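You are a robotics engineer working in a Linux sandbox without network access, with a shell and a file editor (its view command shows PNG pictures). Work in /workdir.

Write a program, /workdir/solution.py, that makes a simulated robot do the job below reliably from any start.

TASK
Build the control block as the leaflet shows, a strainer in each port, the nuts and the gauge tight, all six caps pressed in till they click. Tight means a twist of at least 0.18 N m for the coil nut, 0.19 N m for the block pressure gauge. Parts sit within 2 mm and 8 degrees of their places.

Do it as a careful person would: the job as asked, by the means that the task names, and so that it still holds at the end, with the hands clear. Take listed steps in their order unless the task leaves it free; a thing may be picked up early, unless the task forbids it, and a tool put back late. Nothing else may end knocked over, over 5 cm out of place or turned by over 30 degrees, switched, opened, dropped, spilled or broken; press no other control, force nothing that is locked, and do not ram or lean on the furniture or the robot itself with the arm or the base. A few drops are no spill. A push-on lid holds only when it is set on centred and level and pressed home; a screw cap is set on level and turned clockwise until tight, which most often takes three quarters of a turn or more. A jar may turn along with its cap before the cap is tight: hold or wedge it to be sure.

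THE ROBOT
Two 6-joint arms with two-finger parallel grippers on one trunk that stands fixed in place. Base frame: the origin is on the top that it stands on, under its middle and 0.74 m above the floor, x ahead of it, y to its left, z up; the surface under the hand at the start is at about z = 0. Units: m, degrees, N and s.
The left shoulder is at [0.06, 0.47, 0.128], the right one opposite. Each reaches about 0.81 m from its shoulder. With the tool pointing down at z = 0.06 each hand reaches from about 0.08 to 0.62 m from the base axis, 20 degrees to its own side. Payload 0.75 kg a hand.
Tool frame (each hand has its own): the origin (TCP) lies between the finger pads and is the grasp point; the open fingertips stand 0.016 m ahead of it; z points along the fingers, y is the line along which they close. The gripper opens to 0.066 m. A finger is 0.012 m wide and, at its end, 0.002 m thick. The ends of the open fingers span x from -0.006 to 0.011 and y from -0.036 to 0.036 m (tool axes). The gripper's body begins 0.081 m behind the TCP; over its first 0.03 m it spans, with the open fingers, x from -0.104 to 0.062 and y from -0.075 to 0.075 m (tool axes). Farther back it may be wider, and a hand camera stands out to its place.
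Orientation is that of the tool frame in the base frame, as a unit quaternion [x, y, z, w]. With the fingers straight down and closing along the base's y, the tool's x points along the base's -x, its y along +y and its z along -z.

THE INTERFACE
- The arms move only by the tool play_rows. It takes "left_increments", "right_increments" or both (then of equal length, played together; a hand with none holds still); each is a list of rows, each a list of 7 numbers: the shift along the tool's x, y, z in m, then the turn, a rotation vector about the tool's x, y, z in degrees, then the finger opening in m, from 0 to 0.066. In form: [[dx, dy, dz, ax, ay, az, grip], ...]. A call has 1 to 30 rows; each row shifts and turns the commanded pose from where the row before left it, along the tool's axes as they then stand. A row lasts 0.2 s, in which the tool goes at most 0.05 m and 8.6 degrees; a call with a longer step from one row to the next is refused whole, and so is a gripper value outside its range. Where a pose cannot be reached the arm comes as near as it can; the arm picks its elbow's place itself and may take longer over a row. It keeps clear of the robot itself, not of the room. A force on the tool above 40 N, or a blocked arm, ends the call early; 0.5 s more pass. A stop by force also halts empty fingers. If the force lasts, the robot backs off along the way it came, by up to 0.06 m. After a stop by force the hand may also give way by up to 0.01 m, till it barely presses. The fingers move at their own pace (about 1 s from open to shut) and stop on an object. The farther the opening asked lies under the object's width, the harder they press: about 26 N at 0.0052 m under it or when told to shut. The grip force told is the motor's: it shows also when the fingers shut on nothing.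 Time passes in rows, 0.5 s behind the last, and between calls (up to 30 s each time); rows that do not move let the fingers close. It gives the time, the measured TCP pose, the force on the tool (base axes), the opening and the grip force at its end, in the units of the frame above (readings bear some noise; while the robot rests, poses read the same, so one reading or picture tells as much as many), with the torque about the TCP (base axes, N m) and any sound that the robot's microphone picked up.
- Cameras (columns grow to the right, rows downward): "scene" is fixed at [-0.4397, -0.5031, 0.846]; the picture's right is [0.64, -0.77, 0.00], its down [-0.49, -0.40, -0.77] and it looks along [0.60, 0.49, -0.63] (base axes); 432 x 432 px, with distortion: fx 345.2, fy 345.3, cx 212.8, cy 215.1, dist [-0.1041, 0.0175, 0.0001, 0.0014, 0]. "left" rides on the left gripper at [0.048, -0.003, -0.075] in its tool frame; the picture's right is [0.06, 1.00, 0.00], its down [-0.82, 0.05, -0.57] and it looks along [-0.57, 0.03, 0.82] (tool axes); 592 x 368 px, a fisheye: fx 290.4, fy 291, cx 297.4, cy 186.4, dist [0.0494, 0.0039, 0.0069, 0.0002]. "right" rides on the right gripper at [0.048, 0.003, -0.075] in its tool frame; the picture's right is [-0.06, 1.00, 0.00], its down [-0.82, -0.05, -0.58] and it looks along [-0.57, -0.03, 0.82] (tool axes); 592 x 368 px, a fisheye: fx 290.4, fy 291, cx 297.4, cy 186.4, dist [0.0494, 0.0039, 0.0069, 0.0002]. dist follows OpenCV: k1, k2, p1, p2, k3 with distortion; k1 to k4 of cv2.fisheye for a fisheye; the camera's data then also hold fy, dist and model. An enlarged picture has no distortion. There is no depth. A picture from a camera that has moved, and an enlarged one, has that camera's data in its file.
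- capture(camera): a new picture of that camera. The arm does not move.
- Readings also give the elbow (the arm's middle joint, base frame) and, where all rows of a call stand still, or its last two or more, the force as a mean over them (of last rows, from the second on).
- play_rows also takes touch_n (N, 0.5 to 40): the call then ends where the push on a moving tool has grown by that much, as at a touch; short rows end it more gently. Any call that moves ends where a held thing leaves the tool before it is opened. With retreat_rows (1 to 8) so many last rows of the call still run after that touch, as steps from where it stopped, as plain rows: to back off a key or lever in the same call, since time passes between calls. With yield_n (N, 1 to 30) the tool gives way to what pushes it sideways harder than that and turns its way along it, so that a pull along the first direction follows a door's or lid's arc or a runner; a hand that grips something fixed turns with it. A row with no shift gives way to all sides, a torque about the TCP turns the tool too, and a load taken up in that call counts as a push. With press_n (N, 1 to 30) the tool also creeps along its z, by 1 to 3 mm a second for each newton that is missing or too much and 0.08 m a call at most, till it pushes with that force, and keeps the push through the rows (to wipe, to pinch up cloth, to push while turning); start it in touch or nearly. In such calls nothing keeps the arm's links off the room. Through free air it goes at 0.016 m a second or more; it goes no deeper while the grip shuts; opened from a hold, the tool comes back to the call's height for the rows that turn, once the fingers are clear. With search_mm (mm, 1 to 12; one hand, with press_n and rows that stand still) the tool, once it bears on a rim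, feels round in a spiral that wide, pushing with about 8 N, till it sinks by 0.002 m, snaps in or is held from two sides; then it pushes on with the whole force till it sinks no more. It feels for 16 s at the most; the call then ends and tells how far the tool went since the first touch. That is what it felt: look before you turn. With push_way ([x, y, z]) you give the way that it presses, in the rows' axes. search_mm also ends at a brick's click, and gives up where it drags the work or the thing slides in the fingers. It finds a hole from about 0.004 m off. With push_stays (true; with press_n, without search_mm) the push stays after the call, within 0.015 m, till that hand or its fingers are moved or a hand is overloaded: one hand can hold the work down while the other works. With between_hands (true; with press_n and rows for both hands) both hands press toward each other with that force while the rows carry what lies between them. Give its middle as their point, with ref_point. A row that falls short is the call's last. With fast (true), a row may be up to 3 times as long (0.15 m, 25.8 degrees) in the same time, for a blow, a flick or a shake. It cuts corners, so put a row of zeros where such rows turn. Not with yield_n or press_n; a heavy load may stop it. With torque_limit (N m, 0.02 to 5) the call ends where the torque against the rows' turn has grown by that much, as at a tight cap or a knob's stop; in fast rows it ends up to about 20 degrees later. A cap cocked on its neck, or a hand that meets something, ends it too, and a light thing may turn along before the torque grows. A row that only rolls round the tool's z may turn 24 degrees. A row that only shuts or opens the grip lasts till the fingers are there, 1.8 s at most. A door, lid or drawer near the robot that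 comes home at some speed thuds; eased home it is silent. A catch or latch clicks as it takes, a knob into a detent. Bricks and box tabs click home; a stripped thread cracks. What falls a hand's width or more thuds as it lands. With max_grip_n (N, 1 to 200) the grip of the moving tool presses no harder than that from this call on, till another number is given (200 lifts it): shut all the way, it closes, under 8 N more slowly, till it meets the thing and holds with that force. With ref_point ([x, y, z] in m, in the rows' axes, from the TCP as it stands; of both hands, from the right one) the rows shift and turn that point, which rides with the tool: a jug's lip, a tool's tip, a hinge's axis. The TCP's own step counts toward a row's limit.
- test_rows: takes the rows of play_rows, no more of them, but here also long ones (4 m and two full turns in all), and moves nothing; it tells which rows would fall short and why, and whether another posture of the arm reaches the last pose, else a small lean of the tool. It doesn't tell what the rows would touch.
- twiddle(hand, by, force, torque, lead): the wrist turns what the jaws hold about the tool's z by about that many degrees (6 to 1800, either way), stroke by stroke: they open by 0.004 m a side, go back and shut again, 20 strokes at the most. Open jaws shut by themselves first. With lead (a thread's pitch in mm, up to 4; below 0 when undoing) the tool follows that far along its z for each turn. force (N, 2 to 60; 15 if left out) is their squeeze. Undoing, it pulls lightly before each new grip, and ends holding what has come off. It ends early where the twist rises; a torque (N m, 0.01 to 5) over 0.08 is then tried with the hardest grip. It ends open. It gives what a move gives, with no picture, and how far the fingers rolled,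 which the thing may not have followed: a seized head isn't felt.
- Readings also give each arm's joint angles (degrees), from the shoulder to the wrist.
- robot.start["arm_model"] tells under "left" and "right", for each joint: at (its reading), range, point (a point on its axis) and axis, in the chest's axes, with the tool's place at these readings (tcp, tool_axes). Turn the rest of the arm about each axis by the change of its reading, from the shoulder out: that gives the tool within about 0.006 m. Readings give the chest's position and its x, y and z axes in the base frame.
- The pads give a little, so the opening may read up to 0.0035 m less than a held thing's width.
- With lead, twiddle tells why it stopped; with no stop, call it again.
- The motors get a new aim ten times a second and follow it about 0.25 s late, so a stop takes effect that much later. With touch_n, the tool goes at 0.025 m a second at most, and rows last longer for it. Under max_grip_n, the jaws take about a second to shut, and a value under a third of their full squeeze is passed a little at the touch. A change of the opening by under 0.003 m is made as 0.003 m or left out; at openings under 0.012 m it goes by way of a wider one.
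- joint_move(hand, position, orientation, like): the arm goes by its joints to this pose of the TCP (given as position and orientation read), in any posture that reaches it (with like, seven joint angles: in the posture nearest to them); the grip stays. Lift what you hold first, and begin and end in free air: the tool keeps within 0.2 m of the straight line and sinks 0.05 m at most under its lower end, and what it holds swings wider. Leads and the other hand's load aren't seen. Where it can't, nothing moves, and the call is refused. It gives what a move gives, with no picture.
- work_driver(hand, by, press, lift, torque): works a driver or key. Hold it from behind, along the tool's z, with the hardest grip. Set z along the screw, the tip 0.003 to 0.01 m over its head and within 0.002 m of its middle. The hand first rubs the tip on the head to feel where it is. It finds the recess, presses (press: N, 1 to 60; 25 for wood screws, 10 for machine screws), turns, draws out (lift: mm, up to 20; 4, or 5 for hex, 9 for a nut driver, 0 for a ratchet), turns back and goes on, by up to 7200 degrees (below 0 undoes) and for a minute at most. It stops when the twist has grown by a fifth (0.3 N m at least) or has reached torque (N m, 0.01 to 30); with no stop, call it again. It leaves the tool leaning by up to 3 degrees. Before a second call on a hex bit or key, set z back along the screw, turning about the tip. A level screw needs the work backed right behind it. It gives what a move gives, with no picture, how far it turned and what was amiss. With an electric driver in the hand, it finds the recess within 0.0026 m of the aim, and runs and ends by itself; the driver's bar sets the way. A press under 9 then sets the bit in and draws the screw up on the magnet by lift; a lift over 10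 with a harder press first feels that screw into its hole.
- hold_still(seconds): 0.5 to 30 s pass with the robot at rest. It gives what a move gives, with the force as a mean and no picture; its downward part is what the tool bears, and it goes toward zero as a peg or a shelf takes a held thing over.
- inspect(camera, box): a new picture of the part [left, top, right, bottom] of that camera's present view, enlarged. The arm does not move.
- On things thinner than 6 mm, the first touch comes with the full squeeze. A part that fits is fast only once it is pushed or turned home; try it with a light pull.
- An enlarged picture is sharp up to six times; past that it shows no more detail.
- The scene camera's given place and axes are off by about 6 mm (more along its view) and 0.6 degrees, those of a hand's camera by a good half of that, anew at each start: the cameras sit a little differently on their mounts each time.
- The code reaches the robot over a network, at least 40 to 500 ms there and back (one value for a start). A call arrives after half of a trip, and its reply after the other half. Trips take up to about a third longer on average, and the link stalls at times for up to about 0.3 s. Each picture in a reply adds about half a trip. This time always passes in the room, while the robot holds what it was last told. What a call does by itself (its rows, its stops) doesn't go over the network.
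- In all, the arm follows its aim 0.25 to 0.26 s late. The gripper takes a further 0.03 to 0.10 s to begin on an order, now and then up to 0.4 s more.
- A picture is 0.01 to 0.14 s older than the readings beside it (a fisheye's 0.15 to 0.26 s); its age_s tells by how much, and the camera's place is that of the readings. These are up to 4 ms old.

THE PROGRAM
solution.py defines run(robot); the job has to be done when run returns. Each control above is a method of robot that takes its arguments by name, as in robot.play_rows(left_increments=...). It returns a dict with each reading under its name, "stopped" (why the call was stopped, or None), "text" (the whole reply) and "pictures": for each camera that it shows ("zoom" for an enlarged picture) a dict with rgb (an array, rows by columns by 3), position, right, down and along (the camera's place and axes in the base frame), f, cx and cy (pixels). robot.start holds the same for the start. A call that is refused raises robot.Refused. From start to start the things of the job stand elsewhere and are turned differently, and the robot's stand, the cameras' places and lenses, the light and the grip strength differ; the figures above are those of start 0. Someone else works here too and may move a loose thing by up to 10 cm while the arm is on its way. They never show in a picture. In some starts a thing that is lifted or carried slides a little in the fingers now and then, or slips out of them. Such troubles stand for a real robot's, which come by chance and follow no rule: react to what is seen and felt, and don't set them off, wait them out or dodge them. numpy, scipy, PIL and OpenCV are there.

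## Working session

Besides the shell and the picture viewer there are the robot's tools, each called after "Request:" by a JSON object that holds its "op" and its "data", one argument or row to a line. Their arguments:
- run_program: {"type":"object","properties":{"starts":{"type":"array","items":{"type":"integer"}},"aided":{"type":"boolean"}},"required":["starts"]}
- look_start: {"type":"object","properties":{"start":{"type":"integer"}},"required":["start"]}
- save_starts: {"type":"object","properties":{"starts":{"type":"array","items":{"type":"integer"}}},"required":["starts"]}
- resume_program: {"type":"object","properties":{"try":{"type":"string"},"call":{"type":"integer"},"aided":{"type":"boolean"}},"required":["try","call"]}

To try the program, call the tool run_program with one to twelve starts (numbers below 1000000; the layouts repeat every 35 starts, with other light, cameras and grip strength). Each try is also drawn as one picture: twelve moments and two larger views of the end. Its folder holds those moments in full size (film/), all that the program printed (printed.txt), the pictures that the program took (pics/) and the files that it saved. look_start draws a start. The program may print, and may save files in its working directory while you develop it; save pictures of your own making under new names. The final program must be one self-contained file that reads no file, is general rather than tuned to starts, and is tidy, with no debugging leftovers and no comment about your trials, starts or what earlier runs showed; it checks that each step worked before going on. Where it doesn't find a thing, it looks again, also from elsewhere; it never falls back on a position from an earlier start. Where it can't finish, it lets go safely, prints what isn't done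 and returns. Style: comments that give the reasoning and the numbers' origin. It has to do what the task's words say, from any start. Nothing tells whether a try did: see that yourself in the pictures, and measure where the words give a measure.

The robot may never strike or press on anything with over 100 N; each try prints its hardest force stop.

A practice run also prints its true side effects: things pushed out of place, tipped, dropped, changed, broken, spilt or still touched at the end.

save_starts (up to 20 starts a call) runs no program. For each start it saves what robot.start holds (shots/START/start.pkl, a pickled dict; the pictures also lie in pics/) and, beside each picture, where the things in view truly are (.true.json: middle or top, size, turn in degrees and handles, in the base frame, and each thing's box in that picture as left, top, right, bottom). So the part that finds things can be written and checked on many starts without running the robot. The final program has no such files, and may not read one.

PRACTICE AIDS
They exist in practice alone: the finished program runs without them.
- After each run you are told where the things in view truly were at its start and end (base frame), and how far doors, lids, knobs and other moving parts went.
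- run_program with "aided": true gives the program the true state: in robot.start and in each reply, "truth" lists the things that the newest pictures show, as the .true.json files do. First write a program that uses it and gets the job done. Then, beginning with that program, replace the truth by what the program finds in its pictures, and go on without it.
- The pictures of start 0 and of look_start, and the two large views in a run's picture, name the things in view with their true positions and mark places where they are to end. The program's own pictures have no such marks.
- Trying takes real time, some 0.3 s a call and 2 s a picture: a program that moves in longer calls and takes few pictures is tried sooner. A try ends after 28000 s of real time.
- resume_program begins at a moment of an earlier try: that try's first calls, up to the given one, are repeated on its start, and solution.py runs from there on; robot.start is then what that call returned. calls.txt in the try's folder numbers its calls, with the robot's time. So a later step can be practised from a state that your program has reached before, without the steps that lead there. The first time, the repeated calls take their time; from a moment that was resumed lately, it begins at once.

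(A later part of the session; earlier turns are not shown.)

```bash
cd /workdir && cat dev/src/10* dev/src/25* dev/build.py dev/hooks.py
```

```text
import functools
import itertools

import cv2
import numpy as np
from scipy.ndimage import gaussian_filter1d
from scipy.optimize import linear_sum_assignment
from scipy.sparse.csgraph import dijkstra
from scipy.spatial.transform import Rotation

MM = 0.001
DEG = np.pi / 180
EX, EY, EZ = np.eye(3)
norm = np.linalg.norm


class Setback(Exception):
    """A step did not go as planned; the caller looks again and retries."""


# ---------------------------------------------------------------- poses (4 x 4 matrices, or stacks of them)

def about(axis, angle):
    i, j = (axis + 1) % 3, (axis + 2) % 3
    R = np.zeros(np.shape(angle) + (3, 3))
    R[..., axis, axis] = 1
    R[..., i, i] = R[..., j, j] = np.cos(angle)
    R[..., j, i] = np.sin(angle)
    R[..., i, j] = -R[..., j, i]
    return R


rx, ry, rz = (functools.partial(about, axis) for axis in range(3))


def turn(rotvec):
    return cv2.Rodrigues(np.array(rotvec, float))[0]


def rotvec(R):
    return Rotation.from_matrix(R[:3, :3]).as_rotvec()


def pose(p=(0, 0, 0), R=np.eye(3)):
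    T = np.zeros(np.broadcast_shapes(np.shape(p)[:-1], R.shape[:-2]) + (4, 4))
    T[..., :3, :3], T[..., :3, 3], T[..., 3, 3] = R, p, 1
    return T


def inv(T):
    return pose(-T[:3, 3] @ T[:3, :3], T[:3, :3].T)


def apply(T, X):
    return np.asarray(X) @ T[:3, :3].T + T[:3, 3]


def nudge(x):
    """The pose made of a shift x[:3] and a rotation vector x[3:]."""
    return pose(x[:3], turn(x[3:]))


def offset(A, B):
    """Shift and rotation vector that lead from pose A to pose B, in A's axes."""
    D = inv(A) @ B
    return np.r_[D[:3, 3], rotvec(D)]


def moved(T, shift):
    return pose(T[..., :3, 3] + shift, T[..., :3, :3])


def pivoted(point, motion):
    """The motion, made about `point` instead of the origin."""
    return pose(point) @ motion @ pose(-np.asarray(point))


def unit(v):
    return np.asarray(v) / (norm(v, axis=-1, keepdims=True) + 1e-12)


def angle_between(a, b):
    return np.arccos(np.clip(unit(a) @ unit(b), -1, 1))


def swing(a, b):
    """The shortest rotation that takes direction a to direction b."""
    return turn(unit(np.cross(a, b)) * angle_between(a, b))


def heading(v):
    return np.arctan2(v[..., 1], v[..., 0])


def wrap(a):
    return (a + np.pi) % (2 * np.pi) - np.pi


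def downward(yaw, lean=0.0):
    """Fingers down; the camera looks towards `yaw`, and `lean` tips the fingers that way too."""
    return rz(yaw) @ ry(np.pi - lean)


# ---------------------------------------------------------------- arm kinematics
# Link lengths and joint ranges are those of robot.start["arm_model"]. The ranges keep a margin,
# and keep the elbow and the wrist from stretching out straight.

SIDE = {"left": -1.0, "right": 1.0}
UPPER_ARM, UPPER_ARM_BEND, FOREARM, HAND = 0.30592, 11.248 * DEG, 0.29986, 0.19972
JOINT_LOW = np.array([-170, -100, 19, -110, 12, -171]) * DEG
JOINT_HIGH = np.array([170, 68, 174, 110, 123, 171]) * DEG


def shoulder(hand):
    return np.array([0.06, -0.47 * SIDE[hand], 0.128])


def links(hand, q):
    """Elbow, wrist and tool pose for the joint angles q."""
    q = np.asarray(q).T
    waist = rz(q[0])
    elbow = shoulder(hand) + (waist @ ry(q[1] + UPPER_ARM_BEND))[..., 2] * UPPER_ARM
    fore = waist @ ry(q[1] + q[2])
    wrist = elbow + fore[..., 2] * FOREARM
    R = fore @ rz(q[3]) @ ry(q[4]) @ rz(q[5])
    return elbow, wrist, pose(wrist + R[..., 2] * HAND, R)


def forward(hand, q):
    return links(hand, q)[2]


def inverse(hand, T):
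    """Joint angles (elbow up) for a tool pose; a stretched arm if it is out of reach."""
    w = T[..., :3, 3] - T[..., :3, 2] * HAND - shoulder(hand)
    bend = np.arccos(np.clip(((w * w).sum(-1) - UPPER_ARM ** 2 - FOREARM ** 2) / (2 * UPPER_ARM * FOREARM), -1, 1))
    lift = (np.arctan2(norm(w[..., :2], axis=-1), w[..., 2])
            - np.arctan2(FOREARM * np.sin(bend), UPPER_ARM + FOREARM * np.cos(bend)))
    M = ry(-lift - bend) @ rz(-heading(w)) @ T[..., :3, :3]
    return np.stack([heading(w), lift - UPPER_ARM_BEND, bend + UPPER_ARM_BEND, heading(M[..., 2]),
                     np.arccos(np.clip(M[..., 2, 2], -1, 1)), np.arctan2(M[..., 2, 1], -M[..., 2, 0])], -1)
# ---------------------------------------------------------------- the parts
# Sizes (mm) were measured in close hand-camera pictures. A part's frame has its origin in the
# middle of its foot and z along its axis, the way up in which it is fitted.

RAY_STEPS = np.r_[0.5, 1, 1.7, 2.5, np.arange(3.5, 14, 1.5), np.arange(15, 66, 3)] * MM


class Shape:
    """What all parts have in common.

    `tint` weighs red, green and blue so as to set the part off from the blue table and the grey
    block, `turns` are the ways it can rest (upright first), `lumps` its convex pieces and
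    `holds` the ways to take it: closing axis, width, pad point, and how far (degrees) the hand
    may be swung round that axis.
    """

    def __init__(self, name, colour, tint, turns, lumps, holds, polarity=1):
        self.name, self.colour, self.tint, self.polarity = name, colour, np.array(tint), polarity
        self.lumps, self.holds, self.corners = lumps, holds, np.concatenate(lumps)
        self.low, self.high = self.corners.min(0), self.corners.max(0)
        self.middle, self.span = (self.low + self.high) / 2, norm(self.high - self.low) / 2
        self.rests = [pose(-EZ * (self.corners @ R[2]).min() - R @ self.middle * (1, 1, 0), R) for R in turns]

    def outline(self, eye):
        """The edges seen from `eye`; those against the background use the part's tint."""
        X, along, outward, tint, sign = self.edges(eye).arrays()
        ray = unit(eye - X)
        sunk = np.where(self.inside(X), 4 * MM, 0)[:, None, None]  # the gauge's hub lies under its rim
        seen = ~self.inside(X[:, None] + (RAY_STEPS[:, None] + sunk) * ray[:, None]).any(1)
        X, along, outward, tint, sign, ray = (a[seen] for a in (X, along, outward, tint, sign, ray))
        aside = unit(np.cross(ray, along))
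        aside *= np.sign((aside * outward).sum(1))[:, None] * 0.25 * MM
        rim = ~self.inside((X + aside)[:, None] - RAY_STEPS[:, None] * ray[:, None]).any(1) & (sign == 0)
        return X, along, outward, np.where(rim[:, None], self.tint, tint), np.where(rim, self.polarity, sign)

    def spins(self, rest):
        """Whether the part looks the same however it is turned about the vertical."""
        return self.round and abs(self.rests[rest][2, 2]) > 0.99

    def fit(self, view, placing, spread, reaches):
        return Fit(view, self.outline, placing, spread, reaches, slack=1.5)


class Turned(Shape):
    """A round part: its (radius, height) profile, further (radius, height, polarity) circles,
    the height at which it is held and the tilts (degrees) at which it can lie."""
    round = True

    def __init__(self, name, colour, tint, profile, circles, held_at, tilts, polarity=1):
        self.profile = np.array(profile) * MM
        self.circles = [(r * MM, z * MM, sign) for r, z, sign in circles]
        self.radius, self.height = self.profile.max(0)
        r, z = self.profile.T
        self.levels = z + np.arange(len(z)) * 1e-7
        ring = np.array([rz(a)[:, 0] for a in np.arange(24) * 15 * DEG])
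        pieces = np.split(self.profile, np.flatnonzero(np.diff(z) == 0) + 1)
        lumps = [np.concatenate([ring * radius + EZ * level for radius, level in piece]) for piece in pieces]
        holds = [(EY, 2 * np.interp(held_at * MM, self.levels, r), EZ * held_at * MM, 180),
                 (EZ, self.height, EZ * self.height / 2, 0)]
        super().__init__(name, colour, tint, [ry(tilt * DEG) for tilt in (0, *tilts)], lumps, holds, polarity)

    def inside(self, X):
        radius = np.interp(X[..., 2], self.levels, self.profile[:, 0])
        return (norm(X[..., :2], axis=-1) < radius - 1e-4) & (X[..., 2] > 5e-5) & (X[..., 2] < self.height - 5e-5)

    def edges(self, eye):
        edges = Outline()
        chain = np.r_[[(0, 0)], self.profile, [(0, self.height)]]
        steps = unit(np.diff(chain, axis=0))
        for (r, z), before, after in zip(self.profile, steps, steps[1:]):
            if before[0] * after[1] > before[1] * after[0]:  # hollow corners show no clear edge
                edges.circle((0, 0, z), r, int(20 + 1.5 * r / MM), slope=heading((before + after)[::-1] * [1, -1]))
        for (r0, z0), (r1, z1) in zip(self.profile, self.profile[1:]):
            if r0 == r1 and z1 - z0 > 3 * MM:
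                edges.flanks(eye, EZ * z0, r0, z1 - z0, int((z1 - z0) / (1.5 * MM)))
        for r, z, sign in self.circles:
            edges.circle((0, 0, z), r, int(10 + 2.5 * r / MM), BRIGHT, sign)
        return edges


class Coil(Shape):
    """The coil: a body round the bore and a terminal block on its -x side."""
    round = False
    # middle x, half length, half width, corner radius, bottom, top
    BLOCKS = np.array([(0, 20, 18, 4.5, 0, 44), (-31, 12, 11.5, 2.5, 0, 28)]) * MM
    SOCKET = np.array([-31.5, 0, 28]) * MM
    BEVEL = 0.6 * MM

    def __init__(self):
        lumps = [np.array([(x + a * (length - c), b * (width - d), z) for a in (-1, 1) for b in (-1, 1)
                           for c, d in ((0, r / 2), (r / 2, 0)) for z in (z0, z1)])
                 for x, length, width, r, z0, z1 in self.BLOCKS]
        turns = [ry(a * DEG) for a in (0, 90, -90, 180)] + [rx(a * DEG) for a in (90, -90)]
        holds = [(EY, 0.036, EZ * 0.030, 180), (EX, 0.040, EZ * 0.037, 30), (EZ, 0.044, EZ * 0.022, 180)]
        super().__init__("coil", "black", -BRIGHT, turns, lumps, holds)

    def inside(self, X):
        found = False
        for x, length, width, r, z0, z1 in self.BLOCKS:
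            d = norm(np.maximum(np.abs(X[..., :2] - (x, 0)) - (length - r, width - r), 0), axis=-1) - r
            e = np.abs(X[..., 2] - (z0 + z1) / 2) - (z1 - z0) / 2
            found = found | ((d < -1e-4) & (e < -1e-4) & (d + e < -self.BEVEL - 1e-4))
        return found

    def edges(self, eye):
        edges = Outline()
        for x, length, width, r, z0, z1 in self.BLOCKS:
            for out, along, half, span in ((EX, EY, length, width), (EY, EX, width, length)):
                for side, (z, up), (a, b) in itertools.product((-1, 1), ((z0, -1), (z1, 1)), ((1, 0), (0, 1))):
                    middle = EX * x + side * out * (half - a * self.BEVEL) + EZ * (z - up * b * self.BEVEL)
                    edges.line(middle - along * (span - r), middle + along * (span - r),
                               side * out * (1 + b) + EZ * up * (1 + a), int(span / (2 * MM)))
            for a, b in itertools.product((-1, 1), (-1, 1)):
                edges.flanks(eye, np.array([x + a * (length - r), b * (width - r), z0 + MM]), r, z1 - z0 - 2 * MM, 10)
        for z in (0, 0.044):
            edges.circle((0, 0, z), 0.0069, 30, BRIGHT, -1)
        edges.circle(self.SOCKET, 0.0073, 30, BRIGHT, 1)
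        return edges


STRAINER = Turned("strainer", "metal", WARM, [(6.3, 0), (6.9, 0.6), (6.9, 21.4), (6.3, 22)],
                  [(4.9, 22, 0), (4.9, 0, 0)], 18, [90])
PORT_CAP = Turned("port cap", "red", (1, -1, 0),
                  [(5.8, 0), (7, 1.2), (7, 8), (13, 8), (13, 10.5), (10, 10.5), (10, 23), (9, 24)],
                  [], 17, [48.6, 103.5, 180])
GAUGE = Turned("gauge", "metal", (1, 0, -0.5),
               [(5.3, 0), (6.1, 0.8), (6.1, 17.2), (8, 17.2), (8, 27), (23.4, 27), (24.3, 27.9), (24.3, 47.4),
                (24.3, 50), (23.8, 50.5)], [(22.2, 50.5, 0), (1.8, 48.8, -1)], 41, [56, 90, 180], polarity=0)
SPACER = Turned("spacer", "green", (-0.7, 1.4, -0.7), [(13.6, 0), (14, 0.4), (14, 8.6), (13.6, 9)],
                [(7.7, 9, 0), (7.7, 0, 0)], 6, [90])
COIL = Coil()
NUT = Turned("nut", "metal", WARM, [(12.6, 0), (13.2, 0.6), (13.2, 13.4), (12.6, 14)],
             [(6.8, 14, 0), (6.8, 0, 0)], 7, [90])
TERMINAL_CAP = Turned("terminal cap", "yellow", (0.4, 0.4, -0.8),
                      [(5.8, 0), (7, 1.2), (7, 8), (9.5, 8), (9.5, 22.6), (8.1, 24)], [], 17, [90, 180])
SHAPES = [STRAINER, PORT_CAP, GAUGE, SPACER, COIL, NUT, TERMINAL_CAP]
import glob,sys,re
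src=sorted(glob.glob('/workdir/dev/src/*.py'))
txt='\n\n'.join(open(f).read().rstrip('\n')+'\n' for f in src)
open('/workdir/dev/lib.py','w').write(txt)
mode=sys.argv[1] if len(sys.argv)>1 else ''
if mode=='x':   # final: strip debug lines
    out=''.join(l for l in txt.splitlines(True) if not l.rstrip().endswith('#D'))
    out=re.sub(r'\b(m0|m1) = ','',out)
    open('/workdir/solution.py','w').write(out)
if mode=='d':   # dev: library + hooks in one file (frozen per run); optional resume checkpoint and extra code file
    extra=open(sys.argv[3]).read() if len(sys.argv)>3 else ''
    open('/workdir/solution.py','w').write(txt+'\n\nRESUME=%r\n'%(sys.argv[2] if len(sys.argv)>2 else '')+open('/workdir/dev/hooks.py').read()+extra)
# ---- development hooks
import pickle, time, os, sys, traceback, re, io
STATE=dict(calls=0,time=0,reply={},looks=0,ck=0)
LOG=open('log.txt','a',buffering=1)
class Proxy:
    def __init__(s,robot): s._r=robot; s.start=robot.start; s.Refused=robot.Refused
    def __getattr__(s,name):
        f=getattr(s._r,name)
        def call(**k):
            try: r=f(**k)
            except s.Refused as e: note('REFUSED',name,str(e)[:100]); raise
            STATE['calls']+=1; STATE['time']=r.get('time_s',STATE['time']); STATE['reply']=r
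            if name=='play_rows':
                STATE['moved']=r; t=said()
                if ('stopped' in t or 'heard' in t or 'short' in t) and not ('press_n' in k or 'torque_limit' in k): note('!!',t)
            return r
        return call
def said():
    keep=[l for l in STATE['moved']['text'].split('\n') if not l.startswith(('left_','right_','chest','time_s','left joints','right joints','truth'))]
    t='|'.join(keep)
    for a,b in (('; the commanded pose is now the measured one',''),('tool went since the first touch','went'),('it sank and bears again, or is held from two sides','sank'),('the torque grew by the amount asked','torque'),(' hand)',')')): t=t.replace(a,b)
    return t[:220]
def _fmt(a):
    if isinstance(a,Fit): return '%d/%.2f'%(a.count,a.share)
    if isinstance(a,np.ndarray) and a.ndim==1: return '['+' '.join('%.1f'%(x*1e3 if i<3 else x/DEG) for i,x in enumerate(a))+']'
    if isinstance(a,list) and not a: return ''
    return str(a)
def note(tag,*a,view=None,fit=None):
    if view is not None:
        with open('fits.pkl','ab') as f: pickle.dump((view.index,tag,fit[0].name,fit[1]),f)
    LOG.write('%s%4.0f %s%s %s\n'%('\n'*tag.count('\n'),STATE['time'],tag.strip(),'' if view is None else '#%d'%view.index,' '.join(_fmt(x) for x in a)))
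_print=print
def print(*a):
    note('PRINT',*a); STATE['prints']=STATE.get('prints',0)+1
    if STATE['prints']<=4: _print('%.0f'%STATE['time'],str(*a)[:110])
_look=Arm.look
def _look2(self,*a,**k):
    v=_look(self,*a,**k); pic=STATE['reply']['pictures']['zoom']; v.index=STATE['looks']; STATE['looks']+=1
    ok,jpg=cv2.imencode('.jpg',pic['rgb'],[cv2.IMWRITE_JPEG_QUALITY,95,cv2.IMWRITE_JPEG_SAMPLING_FACTOR,cv2.IMWRITE_JPEG_SAMPLING_FACTOR_444])
    rec=dict(pic={k:x for k,x in pic.items() if k!='rgb'},jpg=jpg,hand=self.hand,q=self.q.copy(),reading=self.reading,width=self.width,offsets=self.offsets.copy(),mount=self.mount.copy(),base=self.base.copy(),mount_doubt=self.mount_doubt,time=STATE['time'],by=sys._getframe(1).f_code.co_name,truth=STATE['reply'].get('truth'),load=self.load and (self.load.shape.name,self.load.T))
    with open('looks.pkl','ab') as f: pickle.dump(rec,f)
    return v
Arm.look=_look2
class _P(pickle.Pickler):
    def persistent_id(s,o):
        if isinstance(o,Shape): return 'S'+o.name
        if isinstance(o,Proxy): return 'R'
        if isinstance(o,type) and o.__name__ in ('Job','Bench','Arm','Calibration','Solid','Part','Seat','View'): return 'C'+o.__name__
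        if isinstance(o,np.ndarray) and o.shape==(592,592,3): return 'N'
class _U(pickle.Unpickler):
    def persistent_load(s,p): return {'S':lambda:[x for x in SHAPES if x.name==p[1:]][0],'R':lambda:s.robot,'C':lambda:globals()[p[1:]],'N':lambda:None}[p[0]]()
def checkpoint(job):
    import gzip
    os.makedirs('ck',exist_ok=True)
    with gzip.open('ck/%d.pkl'%STATE['ck'],'wb',1) as f: _P(f,2).dump(job)
    LOG.write('     ck%d t=%.1f calls=%d\n'%(STATE['ck'],STATE['time'],STATE['calls'])); STATE['ck']+=1
def restore(path,robot):
    import gzip
    u=_U(gzip.open(path)); u.robot=robot; return u.load()
def run(robot):
    t0=time.time(); c0=time.process_time(); robot=Proxy(robot); job=restore(RESUME,robot) if RESUME else Job(robot)
    try:
        try: globals().get('experiment',Job.work)(job)
        except Setback as e: print(f'giving up: {e}')
        checkpoint(job); job.leave()
    except Exception: note('CRASH',traceback.format_exc()); _print(traceback.format_exc()[-500:])
    _print('done',[sum(s.done for s in S) for S in job.seats.values()],'setbacks',STATE.get('prints',0),'sim %.0f real %.0f cpu %.0f'%(STATE['time'],time.time()-t0,time.process_time()-c0))
```

```bash
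cd /workdir && cat dev/src/30*
```

```text
# ---------------------------------------------------------------- one arm

OPEN = 0.066
WIDE_VIEW = (126, 0, 466, 340)  # the part of a hand camera's picture that the gripper's body leaves free


class Arm:
    """Moves one arm to true poses. `q`, `reading` and `aim` are in the robot's own, uncorrected terms."""

    # Friction makes each joint stop short of its aim, so the aim has to lie this far beyond it on
    # the way down and on the way up. These are measured values to start from; learn() keeps them up.
    LAG = np.array([[-0.3, -1.6, -0.7, -0.1, -0.15, -0.3], [0.3, -0.2, 0.0, 0.1, 0.15, 0.3]]) * DEG
    FINE = np.array([0.05, 0.1, 0.1, 0.1, 0.15, 0.4]) * DEG  # a joint that moves less has no clear way

    def __init__(self, robot, hand):
        self.robot, self.hand, self.lag = robot, hand, self.LAG.copy()
        self.offsets, self.base, self.mount, self.mount_doubt = np.zeros(6), np.eye(4), np.eye(4), 5 * MM
        self.load = None  # the part in the fingers, with its pose in the tool frame
        self.sounds = []
        self.read(robot.start)
        self.aim, self.grip = self.reading, OPEN
        picture = robot.start["pictures"][hand]
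        self.lens = inv(self.reading) @ camera_pose(picture)
        self.focal, self.centre = picture["f"], np.array([picture["cx"], picture["cy"]])
        self.frame = np.array(picture["rgb"].shape[1::-1])

    def read(self, reply):
        def get(name):
            return reply[f"{self.hand}_{name}"]
        self.reading = pose(get("position"), Rotation.from_quat(get("orientation")).as_matrix())
        self.q, self.angles, self.width = inverse(self.hand, self.reading), get("joint angles"), get("gripper_width")
        self.twist = -np.array(get("wrist_torque")) @ self.reading[:3, 2]  # against a clockwise turn
        self.sounds += [line for line in reply.get("text", "").splitlines() if "heard" in line]

    def tool_at(self, q):
        return self.base @ forward(self.hand, q + self.offsets)

    @property
    def tool(self):
        return self.tool_at(self.q)

    def joints_for(self, T):
        return inverse(self.hand, inv(self.base) @ T) - self.offsets

    def allows(self, q):
        return ((q > JOINT_LOW) & (q < JOINT_HIGH)).all(-1) & (q[..., 2] + self.offsets[2] > JOINT_LOW[2])

    def look(self, point=None, radius=0.06):
        """A wide view, or one that is enlarged to show `radius` around a point."""
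        box = WIDE_VIEW
        if point is not None:
            Y = apply(inv(self.tool @ self.mount @ self.lens), point)
            half = np.clip(self.focal * radius / norm(Y), 60, 170)
            middle = self.centre + self.focal * angle_between(Y, EZ) * unit(Y[:2])  # a fisheye maps angles
            middle = np.clip(middle, half, self.frame - half)
            box = np.r_[middle - half, middle + half]
        picture = self.robot.inspect(camera=self.hand, box=[int(edge) for edge in box])["pictures"]["zoom"]
        # The arm may have crept since its last reading; the picture tells where its camera is now.
        self.reading = moved(self.reading, picture["position"] - apply(self.reading, self.lens[:3, 3]))
        self.q = inverse(self.hand, self.reading)
        return View(picture, self)

    def send(self, rows, **options):
        """Plays rows; returns why the robot stopped early, if it did."""
        try:
            reply = self.robot.play_rows(**{f"{self.hand}_increments": rows}, **options)
        except self.robot.Refused as refusal:
            return f"refused: {refusal}"
        self.read(reply)
        return reply["stopped"]

    def play(self, aims):
        for first in range(0, len(aims), 30):
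            rows = []
            for aim in aims[first:first + 30]:
                step = offset(self.aim, aim)
                rows.append([*map(float, step[:3]), *map(float, step[3:] / DEG), self.grip])
                self.aim = aim
            stopped = self.send(rows)
            if stopped:
                self.sync()
                raise Setback(stopped)

    def set_grip(self, width):
        self.grip = float(np.clip(width, 0, OPEN))
        self.play([self.aim])

    def holding(self):
        """Whether there is still something between the fingers."""
        self.send([[0.0] * 7])
        return self.width > 0.005

    def heard(self, sound):
        return any(sound in line for line in self.sounds)

    def sync(self):
        """Makes the robot's commanded pose known again, after a stop or a call that steers by feel."""
        self.aim = forward(self.hand, self.lagged(self.q, 0))
        try:
            self.read(self.robot.joint_move(hand=self.hand, position=self.aim[:3, 3].tolist(), like=self.angles,
                                            orientation=Rotation.from_matrix(self.aim[:3, :3]).as_quat().tolist()))
        except self.robot.Refused:
            self.aim = self.reading  # such calls leave it at the measured pose

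    def lagged(self, target, way):
        """The joint aim that brings the joints to `target` when they come from the side `way`."""
        return target + self.lag.mean(0) + (self.lag[1] - self.lag[0]) / 2 * way

    def learn(self, way, target):
        short = np.clip(target - self.q, -0.6 * DEG, 0.6 * DEG)
        self.lag += 0.8 * short * np.array([way < 0, way > 0])
        self.lag = np.clip(self.lag, self.LAG - 1.5 * DEG, self.LAG + 1.5 * DEG)
        crossed = np.maximum(self.lag[0] - self.lag[1], 0) / 2
        self.lag += [-crossed, crossed]

    def steps(self, waypoints, stride=0.035):
        """Aims along straight joint-space legs, each within a row's limits, easing in and out."""
        path = np.array([inverse(self.hand, self.aim), *waypoints])
        path[:, 2] = np.maximum(path[:, 2], UPPER_ARM_BEND + 4 * DEG)
        fine = np.concatenate([np.linspace(a, b, 12)[:-1] for a, b in zip(path, path[1:])] + [path[-1:]])
        tools = forward(self.hand, fine)
        cost = [offset(a, b) for a, b in zip(tools, tools[1:])]
        cost = np.r_[0, np.cumsum([max(norm(c[:3]) / stride, norm(c[3:]) / (7 * DEG)) + 1e-9 for c in cost])]
        marks = np.linspace(0, cost[-1], int(np.ceil(cost[-1])) + 1)
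        if len(marks) > 2:
            marks = np.sort(np.r_[marks, marks[1] / 3, marks[-1] - marks[1] / 3])
        aims = list(forward(self.hand, np.transpose([np.interp(marks[1:], cost, column) for column in fine.T])))
        return aims + aims[-1:]

    def follow(self, waypoints):
        path = [self.q, *waypoints]
        self.play(self.steps([self.lagged(b, np.clip((b - a) / DEG, -1, 1)) for a, b in zip(path, path[1:])]))

    def glide(self, T, step=0.012, free=True):
        """Moves the tool along a straight line to T; if it ends in free air, the lag is learnt from it."""
        start, target = self.tool, self.joints_for(T)
        count = int(np.ceil(norm(T[:3, 3] - start[:3, 3]) / step + 1e-9))
        way = np.clip((target - self.q) / self.FINE, -1, 1)
        line = [self.joints_for(start @ nudge(offset(start, T) * k / count)) for k in range(1, count + 1)]
        self.play(self.steps([self.lagged(q, way) for q in line], step * 1.01))
        if free:
            self.learn(np.where(np.abs(way) == 1, way, 0), target)

    def rise(self, height):
        """Lifts the tool straight up, as far towards `height` as the arm reaches."""
        heights = np.linspace(height, 0, 10)
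        self.glide(moved(self.tool, EZ * heights[self.allows(self.joints_for(
            moved(self.tool, EZ * heights[:, None]))).argmax()]))

    def settle(self, T, tolerance, rise, point=(0, 0, 0), tries=8):
        """Corrects by the readings until the tool's `point` is where the pose T would put it.

        The wrist joints jump by some 0.4 degrees when they break loose, so they only serve the
        orientation, and as few as possible of the three smoother joints make up the position.
        Returns what is still missing.
        """
        for _ in range(tries):
            now = self.tool
            miss, askew = apply(T, point) - apply(now, point), norm(offset(now, T)[3:]) > 1.2 * DEG
            if norm(miss[:2]) < tolerance and abs(miss[2]) < rise and not askew:
                break
            if askew or norm(miss) > 0.012:
                step = self.joints_for(T) - self.q
            else:
                J = np.array([apply(self.tool_at(self.q + d), point) - apply(now, point)
                              for d in np.eye(6)[:3] * 1e-4]).T / 1e-4
                weight = np.array([1, 1, min(1, tolerance / rise)])
                for joints in ([0], [2], [1], [0, 2], [0, 1], [1, 2], [0, 1, 2]):
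                    A, step = J[:, joints] * weight[:, None], np.zeros(6)
                    step[joints] = np.linalg.solve(A.T @ A + 1e-4 * np.eye(len(joints)), A.T @ (miss * weight))
                    if norm((miss - J @ step[:3]) * weight) < 0.5 * tolerance:
                        break
            way, target = np.sign(step), self.q + step
            self.play(self.steps([np.where(way == 0, inverse(self.hand, self.aim), self.lagged(target, way))]))
            self.learn(way, target)
        return apply(T, point) - apply(self.tool, point)

    def press(self, force, seconds=0.4, **options):
        """Lets the robot push down by feel, along the true vertical."""
        here, lower = (forward(self.hand, self.joints_for(moved(self.tool, -EZ * depth))) for depth in (0, 0.01))
        way = unit(lower[:3, 3] - here[:3, 3]) @ self.aim[:3, :3]
        stopped = self.send([[0, 0, 0, 0, 0, 0, self.grip]] * round(seconds / 0.2),
                            press_n=force, push_way=way.tolist(), **options)
        self.sync()
        return stopped

    def roll(self, by, step=22 * DEG, **options):
        """Turns the last joint alone, clockwise as seen from behind; returns why it stopped early."""
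        count = int(abs(by) / step) + 1
        stopped = self.send([[0, 0, 0, 0, 0, float(by / count / DEG), self.grip]] * count, **options)
        self.aim = self.aim @ pose(R=rz(by))
        if stopped:
            self.sync()
        return stopped
```

```bash
cd /workdir && cat dev/src/80* dev/src/90*
```

```text
# ---------------------------------------------------------------- handling parts

def examine(arm):
    """Measures how the part truly lies in the fingers: it shifts when they shut, and may slide later."""
    load, best = arm.load, None
    view = arm.look(apply(arm.tool @ load.T, load.shape.middle), load.shape.span + 0.016)
    seen_from = inv(view.in_tool)
    for x, z, tilt in sorted(itertools.product((0, -4, 4), (0, 4, -4), (0, -12, 12)), key=np.count_nonzero):
        guess = pivoted(PAD, pose((x * MM, 0, z * MM), ry(tilt * DEG))) @ load.T
        fit = load.shape.fit(view, lambda d: seen_from @ pivoted(PAD, nudge(d)) @ guess,
                             (2 * MM, MM, 2 * MM, 0.015, 0.06, 0.02), (24, 14, 8, 4, 3))
        if best is None or fit.score > best.score + 0.03:
            best = fit
        if best.share > 0.65:
            break
    note('exam', best, offset(pose(PAD), view.in_tool @ best.T @ inv(load.T) @ pose(PAD)), 'n%d' % np.count_nonzero((x, z, tilt)), view=view, fit=(load.shape, best.T))  #D
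    if best.share < 0.3:
        raise Setback(f"the {load.shape.name} cannot be made out in the hand")
    load.T = view.in_tool @ best.T


def pick(bench, arm, part, grip, width):
    """Looks at the part from close by, takes it by the grip and lifts it."""
    def grasp():
        tool = part.T @ grip
        return moved(tool, EZ * headroom(tool, width, apply(part.T, part.shape.corners)[:, 2].min()))

    bench.go(arm, moved(grasp(), EZ * HOVER), opening_for(arm, grasp(), width, bench.solids(part)))
    part = bench.confirm(arm.look(part.middle), part)
    tool, solids = grasp(), bench.solids(part)
    if np.isinf(effort(arm, tool[None], width, solids, (0, 0.015))):
        raise Setback(f"no room for the hand at the {part.shape.name}")
    arm.grip = min(opening_for(arm, tool, width, solids), OPEN)
    # The last correction is made while the fingers' ends are still over the part.
    over = apply(part.T, part.shape.corners)[:, 2].max() - apply(tool, PAD)[2] + 0.01
    arm.settle(moved(arm.tool, (tool - arm.tool)[:3, 3] * (1, 1, 0)), 2.5 * MM, 6 * MM, tries=2)
    arm.glide(moved(tool, EZ * over))
    m0 = arm.settle(moved(tool, EZ * over), MM, 3 * MM, PAD)
    arm.glide(moved(tool, EZ * MM))
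    m1 = arm.settle(tool, MM, 1.2 * MM, PAD, tries=3)
    slack = apply(inv(arm.tool), part.middle) - apply(inv(grip), part.shape.middle)
    part.weight = 0  # whatever happens now, the next look knows better
    arm.set_grip(0)
    note('grasp', m0, m1, 'w%.1f/%.1f' % (arm.width * 1e3, width * 1e3))  #D
    if not -3.6 * MM < arm.width - width < 1.5 * MM:  # the pads give by up to 3.5 mm
        raise Setback(f"the fingers did not shut on the {part.shape.name} as they should")
    bench.loose.remove(part)
    arm.load = Part(part.shape, moved(inv(grip), slack * (1, 0, 1)), part.rest)
    arm.rise(HOVER)
    examine(arm)


def bring(bench, arm, place, height):
    """Carries the part to `height` over the pose `place`, and measures it there once more."""
    planned = arm.load.T
    bench.go(arm, within_reach(arm, moved(place, EZ * height) @ inv(planned)))
    examine(arm)
    slid = offset(inv(planned), inv(arm.load.T))
    if norm(slid[:3]) > 4 * MM or norm(slid[3:]) > 6 * DEG:
        raise Setback(f"the {arm.load.shape.name} has slid in the fingers")


def lower(arm, place, gap, tolerance):
    """Sets the part's foot `gap` over the pose `place`."""
    tool = moved(place, EZ * gap) @ inv(arm.load.T)
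    arm.glide(tool)
    miss = arm.settle(tool, tolerance, 2 * MM, arm.load.T[:3, 3])
    note('lower', miss, '%.1f°' % (norm(offset(arm.tool, tool)[3:]) / DEG))  #D
    if norm(miss[:2]) > 3 * MM:
        raise Setback("the hand does not get to its place")


def let_go(bench, arm):
    arm.set_grip(opening_for(arm, arm.tool, arm.width + MM, bench.solids()))
    arm.load = None


def set_down(bench, arm, place, rest):
    """Rests the part on the table, to be taken anew."""
    shape = arm.load.shape
    bring(bench, arm, place, HOVER)
    bench.update(arm.look(place[:3, 3]))
    if min(solid.distance(apply(place, shape.middle)) for solid in bench.solids()) < shape.span + 0.005:
        raise Setback("something lies where the part was to be set down")
    lower(arm, place, 4 * MM, 2 * MM)
    arm.press(2)
    rested = arm.tool @ arm.load.T
    note('rested', offset(place, rested))  #D
    let_go(bench, arm)
    bench.loose.append(Part(shape, moved(place, (rested - place)[:3, 3] * (1, 1, 0)), rest))
    arm.rise(HOVER)


def height_in_seat(bench, view, seat, heights):
    """How far over its home the part is seen on the seat's axis, trying from each of `heights`; or None."""
    shape, eye = seat.shape, apply(inv(seat.home), view.camera[:3, 3])
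    view.hidden |= view.cover([lump for other in bench.fitted if other is not seat.part and other.T[2, 3] > seat.home[2, 3]
                               for lump in other.lumps()], view.camera)
    seen_from, best = inv(view.camera) @ seat.home, None
    for height in heights:
        def outline(from_part):
            columns = shape.outline(from_part)
            X = columns[0] + EZ * height
            if seat.on_stem:
                hidden = behind_cylinder(eye, X + unit(eye - X) * MM, (0, 0), 0.0068, -1, seat.mouth)
            else:
                way = (seat.mouth - MM - X[:, 2:]) / (eye[2] - X[:, 2:])
                hidden = (way[:, 0] > 0) & (norm((X + way * (eye - X))[:, :2], axis=1) > 0.0066)
            return [column[~hidden] for column in columns]

        fit = Fit(view, outline, lambda x: seen_from @ pose(x[:3] + EZ * height, rz(x[3])),
                  (0.7 * MM, 0.7 * MM, 2 * MM, 0.08), (20, 12, 7, 4, 3), slack=1.5)
        if best is None or fit.score > best.score + 0.03:
            best = fit
    found = view.camera @ best.T
    note('seat', best, offset(seat.home, found), view=view, fit=(shape, best.T))  #D
    return found if best.share > 0.45 and best.count >= 8 else None


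def insert(bench, arm, seat, place):
    """Puts the part into its hole or over its stem, as far as the fingers can take it, and lets go."""
    mouth = moved(place, EZ * seat.mouth)
    bring(bench, arm, mouth, 0.02)
    lower(arm, mouth, 5 * MM, 0.5 * MM)
    arm.sounds.clear()
    for force, search in ((8, 3), (12, 4)) + ((26, 0),) * seat.snaps:
        stopped = arm.press(force, **{"search_mm": search} if search else {})
        over = (arm.tool @ arm.load.T - seat.home)[:3, 3]
        note('press', force, over, '%.1f°' % (angle_between((arm.tool @ arm.load.T)[:3, 2], EZ) / DEG), arm.sounds, said())  #D
        entered = over[2] < seat.handed + min((seat.mouth - seat.handed) * 0.6, 4 * MM) and norm(over[:2]) < 3.5 * MM
        if arm.heard("snap") if seat.snaps else entered:
            break
    if not arm.holding():
        raise Setback(f"the {seat.shape.name} has left the fingers")
    if not entered:
        raise Setback(f"the {seat.shape.name} does not go into its place")
    seat.clicked = arm.heard("snap")
    let_go(bench, arm)
    arm.rise(0.035)
    return arm.look(seat.home[:3, 3] + EZ * seat.shape.middle[2], seat.shape.span + 0.02)


def upright_arm(bench, point, width, solids):
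    """The arm that best points straight down at `point`, whichever way its fingers stand; and that pose."""
    tools = pose(point + PAD, downward(np.arange(12) * 30 * DEG))
    costs = [effort(arm, tools, width, solids, (0, 0.004)) + 0.3 * (arm not in bench.out) for arm in bench.arms]
    k, n = np.unravel_index(np.argmin(costs), np.shape(costs))
    if np.isinf(costs[k][n]):
        raise Setback("neither arm can point straight down there")
    return bench.arms[k], tools[n]


def push_home(bench, seat):
    """Presses a cap with the shut fingers' ends, which cannot slide as a grip does."""
    top = seat.part.T[:3, 3] + EZ * (seat.shape.height + 8 * MM)
    arm, tool = upright_arm(bench, top, 0, bench.solids(seat.part))
    bench.go(arm, within_reach(arm, moved(tool, EZ * 0.02)), 0)
    arm.glide(tool)
    arm.settle(tool, MM, 2 * MM, PAD)
    arm.sounds.clear()
    for force in (15, 30):
        if not arm.heard("snap"):
            arm.press(force, 1.0)
            note('push', force, apply(arm.tool, PAD) - seat.home[:3, 3], arm.sounds, said())  #D
    seat.clicked = arm.heard("snap")
    arm.rise(0.03)


STROKE = 165 * DEG  # the last joint turns 175 degrees either way


def tighten(bench, seat):
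    """Screws a nut or the gauge home, stroke by stroke, by the last joint alone; returns the arm."""
    _, width, point, _ = seat.shape.holds[0]
    arm, tool = upright_arm(bench, apply(seat.home, point + EZ * 3 * MM), width, bench.solids(seat.part))
    opening = width + 0.009

    def take_hold(roll):
        """Grips anew at this angle of the last joint; returns the twist that its own friction shows."""
        arm.roll(roll - 6 * DEG - arm.q[5])
        miss = arm.settle(arm.tool_at(np.r_[arm.joints_for(tool)[:5], arm.q[5]]), 0.6 * MM, MM, PAD, tries=5)
        if norm(miss) > 3 * MM:
            raise Setback("the hand does not get to its place")
        arm.roll(6 * DEG)
        idle = arm.twist
        arm.set_grip(0)
        note('hold', miss, 'idle%.2f w%.1f' % (idle, arm.width * 1e3))  #D
        if abs(arm.width - width) > 4 * MM:
            raise Setback(f"the fingers did not shut on the {seat.shape.name} as they should")
        return idle

    def nipped_up():
        """Turns on in steps of 2 degrees, till the twist is half as much again as is asked for.

        A weak grip slips before that, and walks off the part if it slips for long; then five steps
        beyond the mark will do.
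        """
        idle, beyond = take_hold(-60 * DEG), 0
        seen = []  #D
        for _ in range(20):
            arm.roll(2 * DEG)
            twist = arm.twist - idle
            seen.append(round(float(twist), 2))  #D
            beyond += twist > 1.15 * seat.twist
            if beyond >= 5 or beyond >= 2 and twist > 1.6 * seat.twist:
                note('nip', seen, arm.sounds)  #D
                return True
        note('nip', seen, arm.sounds)  #D
        return False

    bench.go(arm, within_reach(arm, moved(tool, EZ * 0.025)), opening)
    arm.glide(tool)
    # The stop on torque comes about 0.3 s late; the big gauge, on which no grip slips, is turned slower.
    step = (11 if seat.shape is NUT else 5.5) * DEG
    for _ in range(14):
        take_hold(-STROKE)
        stopped = None
        while not stopped and arm.q[5] < STROKE - 8 * DEG:
            stopped = arm.roll(min(STROKE - arm.q[5], 29.9 * step), step, torque_limit=0.1)
        note('stroke', '%.0f° %.2f' % (arm.q[5] / DEG, arm.twist), apply(arm.tool, PAD) - apply(tool, PAD), said())  #D
        arm.set_grip(opening)
        tight = stopped and nipped_up()
        if stopped:
            arm.set_grip(opening)
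        if tight:
            arm.rise(0.03)
            return arm
    raise Setback(f"the {seat.shape.name} turns without getting tight")
# ---------------------------------------------------------------- the job

class Job:
    """Works through the leaflet's steps: strainers, port caps, gauge, spacers, coils, nuts, terminal caps."""
    PATIENCE = 10  # setbacks in a row after which a step is given up

    def __init__(self, robot):
        self.bench, self.seats, self.seat, self.lost_at = Bench(robot), {}, None, None

    def lay_out(self):
        """The seats' heights (mm over the table) were found by letting each part down onto the block."""
        for shape, places, home, mouth, handed in (
                (STRAINER, PORTS, 25, 56, 43), (PORT_CAP, PORTS, 48, 56, 48), (GAUGE, [GAUGE_HOLE], 44, 56, 52),
                (SPACER, STEMS, 65, 127, 65), (COIL, STEMS, 74, 127, 74), (NUT, STEMS, 118, 127, 123),
                (TERMINAL_CAP, STEMS + COIL.SOCKET, 94, 102, 94)):
            self.seats[shape] = [Seat(shape, self.bench.block @ pose((*place[:2], home * MM)),
                                      (mouth - home) * MM, (handed - home) * MM) for place in places]

    def work(self):
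        if not self.seats:
            self.bench.survey(self.bench.calibrate())
            self.lay_out()
        for shape, seats in self.seats.items():
            setbacks = 0
            while not all(seat.done for seat in seats):
                left = sum(not seat.done for seat in seats)
                checkpoint(self)  #D
                try:
                    self.advance(seats, Planner(self.bench, shape, whim=0.7 * setbacks))
                except Setback as setback:
                    print(f"{shape.name}: {setback}")
                    setbacks += 1
                    self.recover()
                    if setbacks > self.PATIENCE:
                        raise
                if sum(not seat.done for seat in seats) < left:
                    setbacks = 0

    def advance(self, seats, planner):
        """Takes the next step towards filling these seats."""
        bench, shape = self.bench, planner.shape
        for seat in seats:
            if seat.part and not seat.done:
                return self.finish(seat)
        arm = next((arm for arm in bench.arms if arm.load), None)
        if arm is None:
            if bench.missing(shape) > 0 and self.find(seats):
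                return
            parts = [part for part in bench.loose if part.shape is shape]
            if not parts:
                raise Setback("none is to be seen")
            self.seat, arm, *grasp = planner.choose_pick(parts, [seat for seat in seats if not seat.part])
            note('\nPICK', shape.name, seats.index(self.seat), arm.hand, grasp[0].middle[:2], 'rest%d lean%.0f' % (grasp[0].rest, angle_between((grasp[0].T @ grasp[1])[:3, 2], -EZ) / DEG))  #D
            pick(bench, arm, *grasp)
        place, rest = planner.choose_release(arm, self.seat)
        note('\nTO', 'seat' if rest is None else 'rest%d' % rest, place[:2, 3], 'lean%.0f' % (angle_between((place @ inv(arm.load.T))[:3, 2], -EZ) / DEG))  #D
        if rest is not None:
            return set_down(bench, arm, place, rest)
        self.lost_at = self.seat.home[:3, 3]
        if not self.occupied(self.seat, insert(bench, arm, self.seat, place)):
            raise Setback("it is not seen in its place")

    def view_of(self, seat):
        """A picture of the seat from close by, taken from the robot's side."""
        bench, point = self.bench, seat.home[:3, 3] + EZ * min(seat.shape.high[2], 0.03)
        arm = min(bench.arms, key=lambda arm: norm(point - shoulder(arm.hand)) - 0.08 * (arm in bench.out))
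        bench.go(arm, within_reach(arm, looking_at(point, SIDE[arm.hand] * 35 * DEG, 0, 0.17)), 0.05)
        return arm.look(point, seat.shape.span + 0.02)

    def occupied(self, seat, view):
        """Whether the picture shows a part in the seat; the map follows what it shows."""
        T = height_in_seat(self.bench, view, seat, sorted({0, seat.handed, min(seat.mouth, seat.handed + 5 * MM)}))
        if seat.part:
            self.bench.fitted.remove(seat.part)
        seat.part = None if T is None else Part(seat.shape, T)
        if seat.part:
            self.bench.fitted.append(seat.part)
        return T is not None

    def finish(self, seat):
        """Tightens or presses what needs it, and counts the seat as done if the part is seen at home."""
        note('\nFINISH', seat.shape.name)  #D
        if seat.twist:
            tighten(self.bench, seat)
        elif seat.snaps and not seat.clicked:
            push_home(self.bench, seat)
        elif (seat.part.T - seat.home)[2, 3] < 2 * MM:
            seat.done = True
            return
        if not self.occupied(seat, self.view_of(seat)) or (seat.part.T - seat.home)[2, 3] > 2 * MM:
            raise Setback("it is not seen at home")
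        if seat.snaps and not seat.clicked:
            raise Setback("no click was heard")
        if seat.shape is NUT:
            self.aim_at_socket(self.seats[NUT].index(seat))
        seat.done = True

    def aim_at_socket(self, n):
        """The nut may have taken its coil along as far as the rail allows, and the socket with it."""
        coil, cap = self.seats[COIL][n], self.seats[TERMINAL_CAP][n]
        T = height_in_seat(self.bench, self.view_of(coil), coil, [0])
        if T is None:
            raise Setback("the coil under the nut cannot be made out")
        coil.part.T = T
        cap.home[:2, 3] = apply(T, COIL.SOCKET)[:2]

    def find(self, seats):
        """Looks for a part that is unaccounted for; returns whether it turned out to be in a seat."""
        for seat in seats:
            if not seat.part and self.lost_at is not None and norm((seat.home[:3, 3] - self.lost_at)[:2]) < 0.03:
                if self.occupied(seat, self.view_of(seat)):
                    return True
        self.bench.search([seats[0].shape], self.lost_at)
        return False

    def recover(self):
        """After a setback: notes a lost load, frees the fingers and draws the hand straight up."""
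        for arm in self.bench.out:
            try:
                if arm.load and not arm.holding():
                    self.lost_at, arm.load = arm.tool[:3, 3], None
                if not arm.load and arm.grip == 0:
                    arm.set_grip(arm.width + 0.008)
                tips = apply(arm.tool @ arm.load.T, arm.load.shape.corners) if arm.load else apply(arm.tool, [PAD])
                over_block = (np.abs(apply(inv(self.bench.block), arm.tool[:3, 3]))[:2] < (0.09, 0.17)).all()
                rise = (STEM_TOP + 0.015 if over_block else 0.05) - tips[:, 2].min()
                if rise > 0:
                    arm.rise(rise)
            except Setback as setback:
                print(f"while backing off: {setback}")

    def leave(self):
        for arm in list(self.bench.out):
            self.bench.park(arm)


def run(robot):
    job = Job(robot)
    try:
        job.work()
    except Setback as setback:
        print(f"giving up: {setback}")
    job.leave()
```

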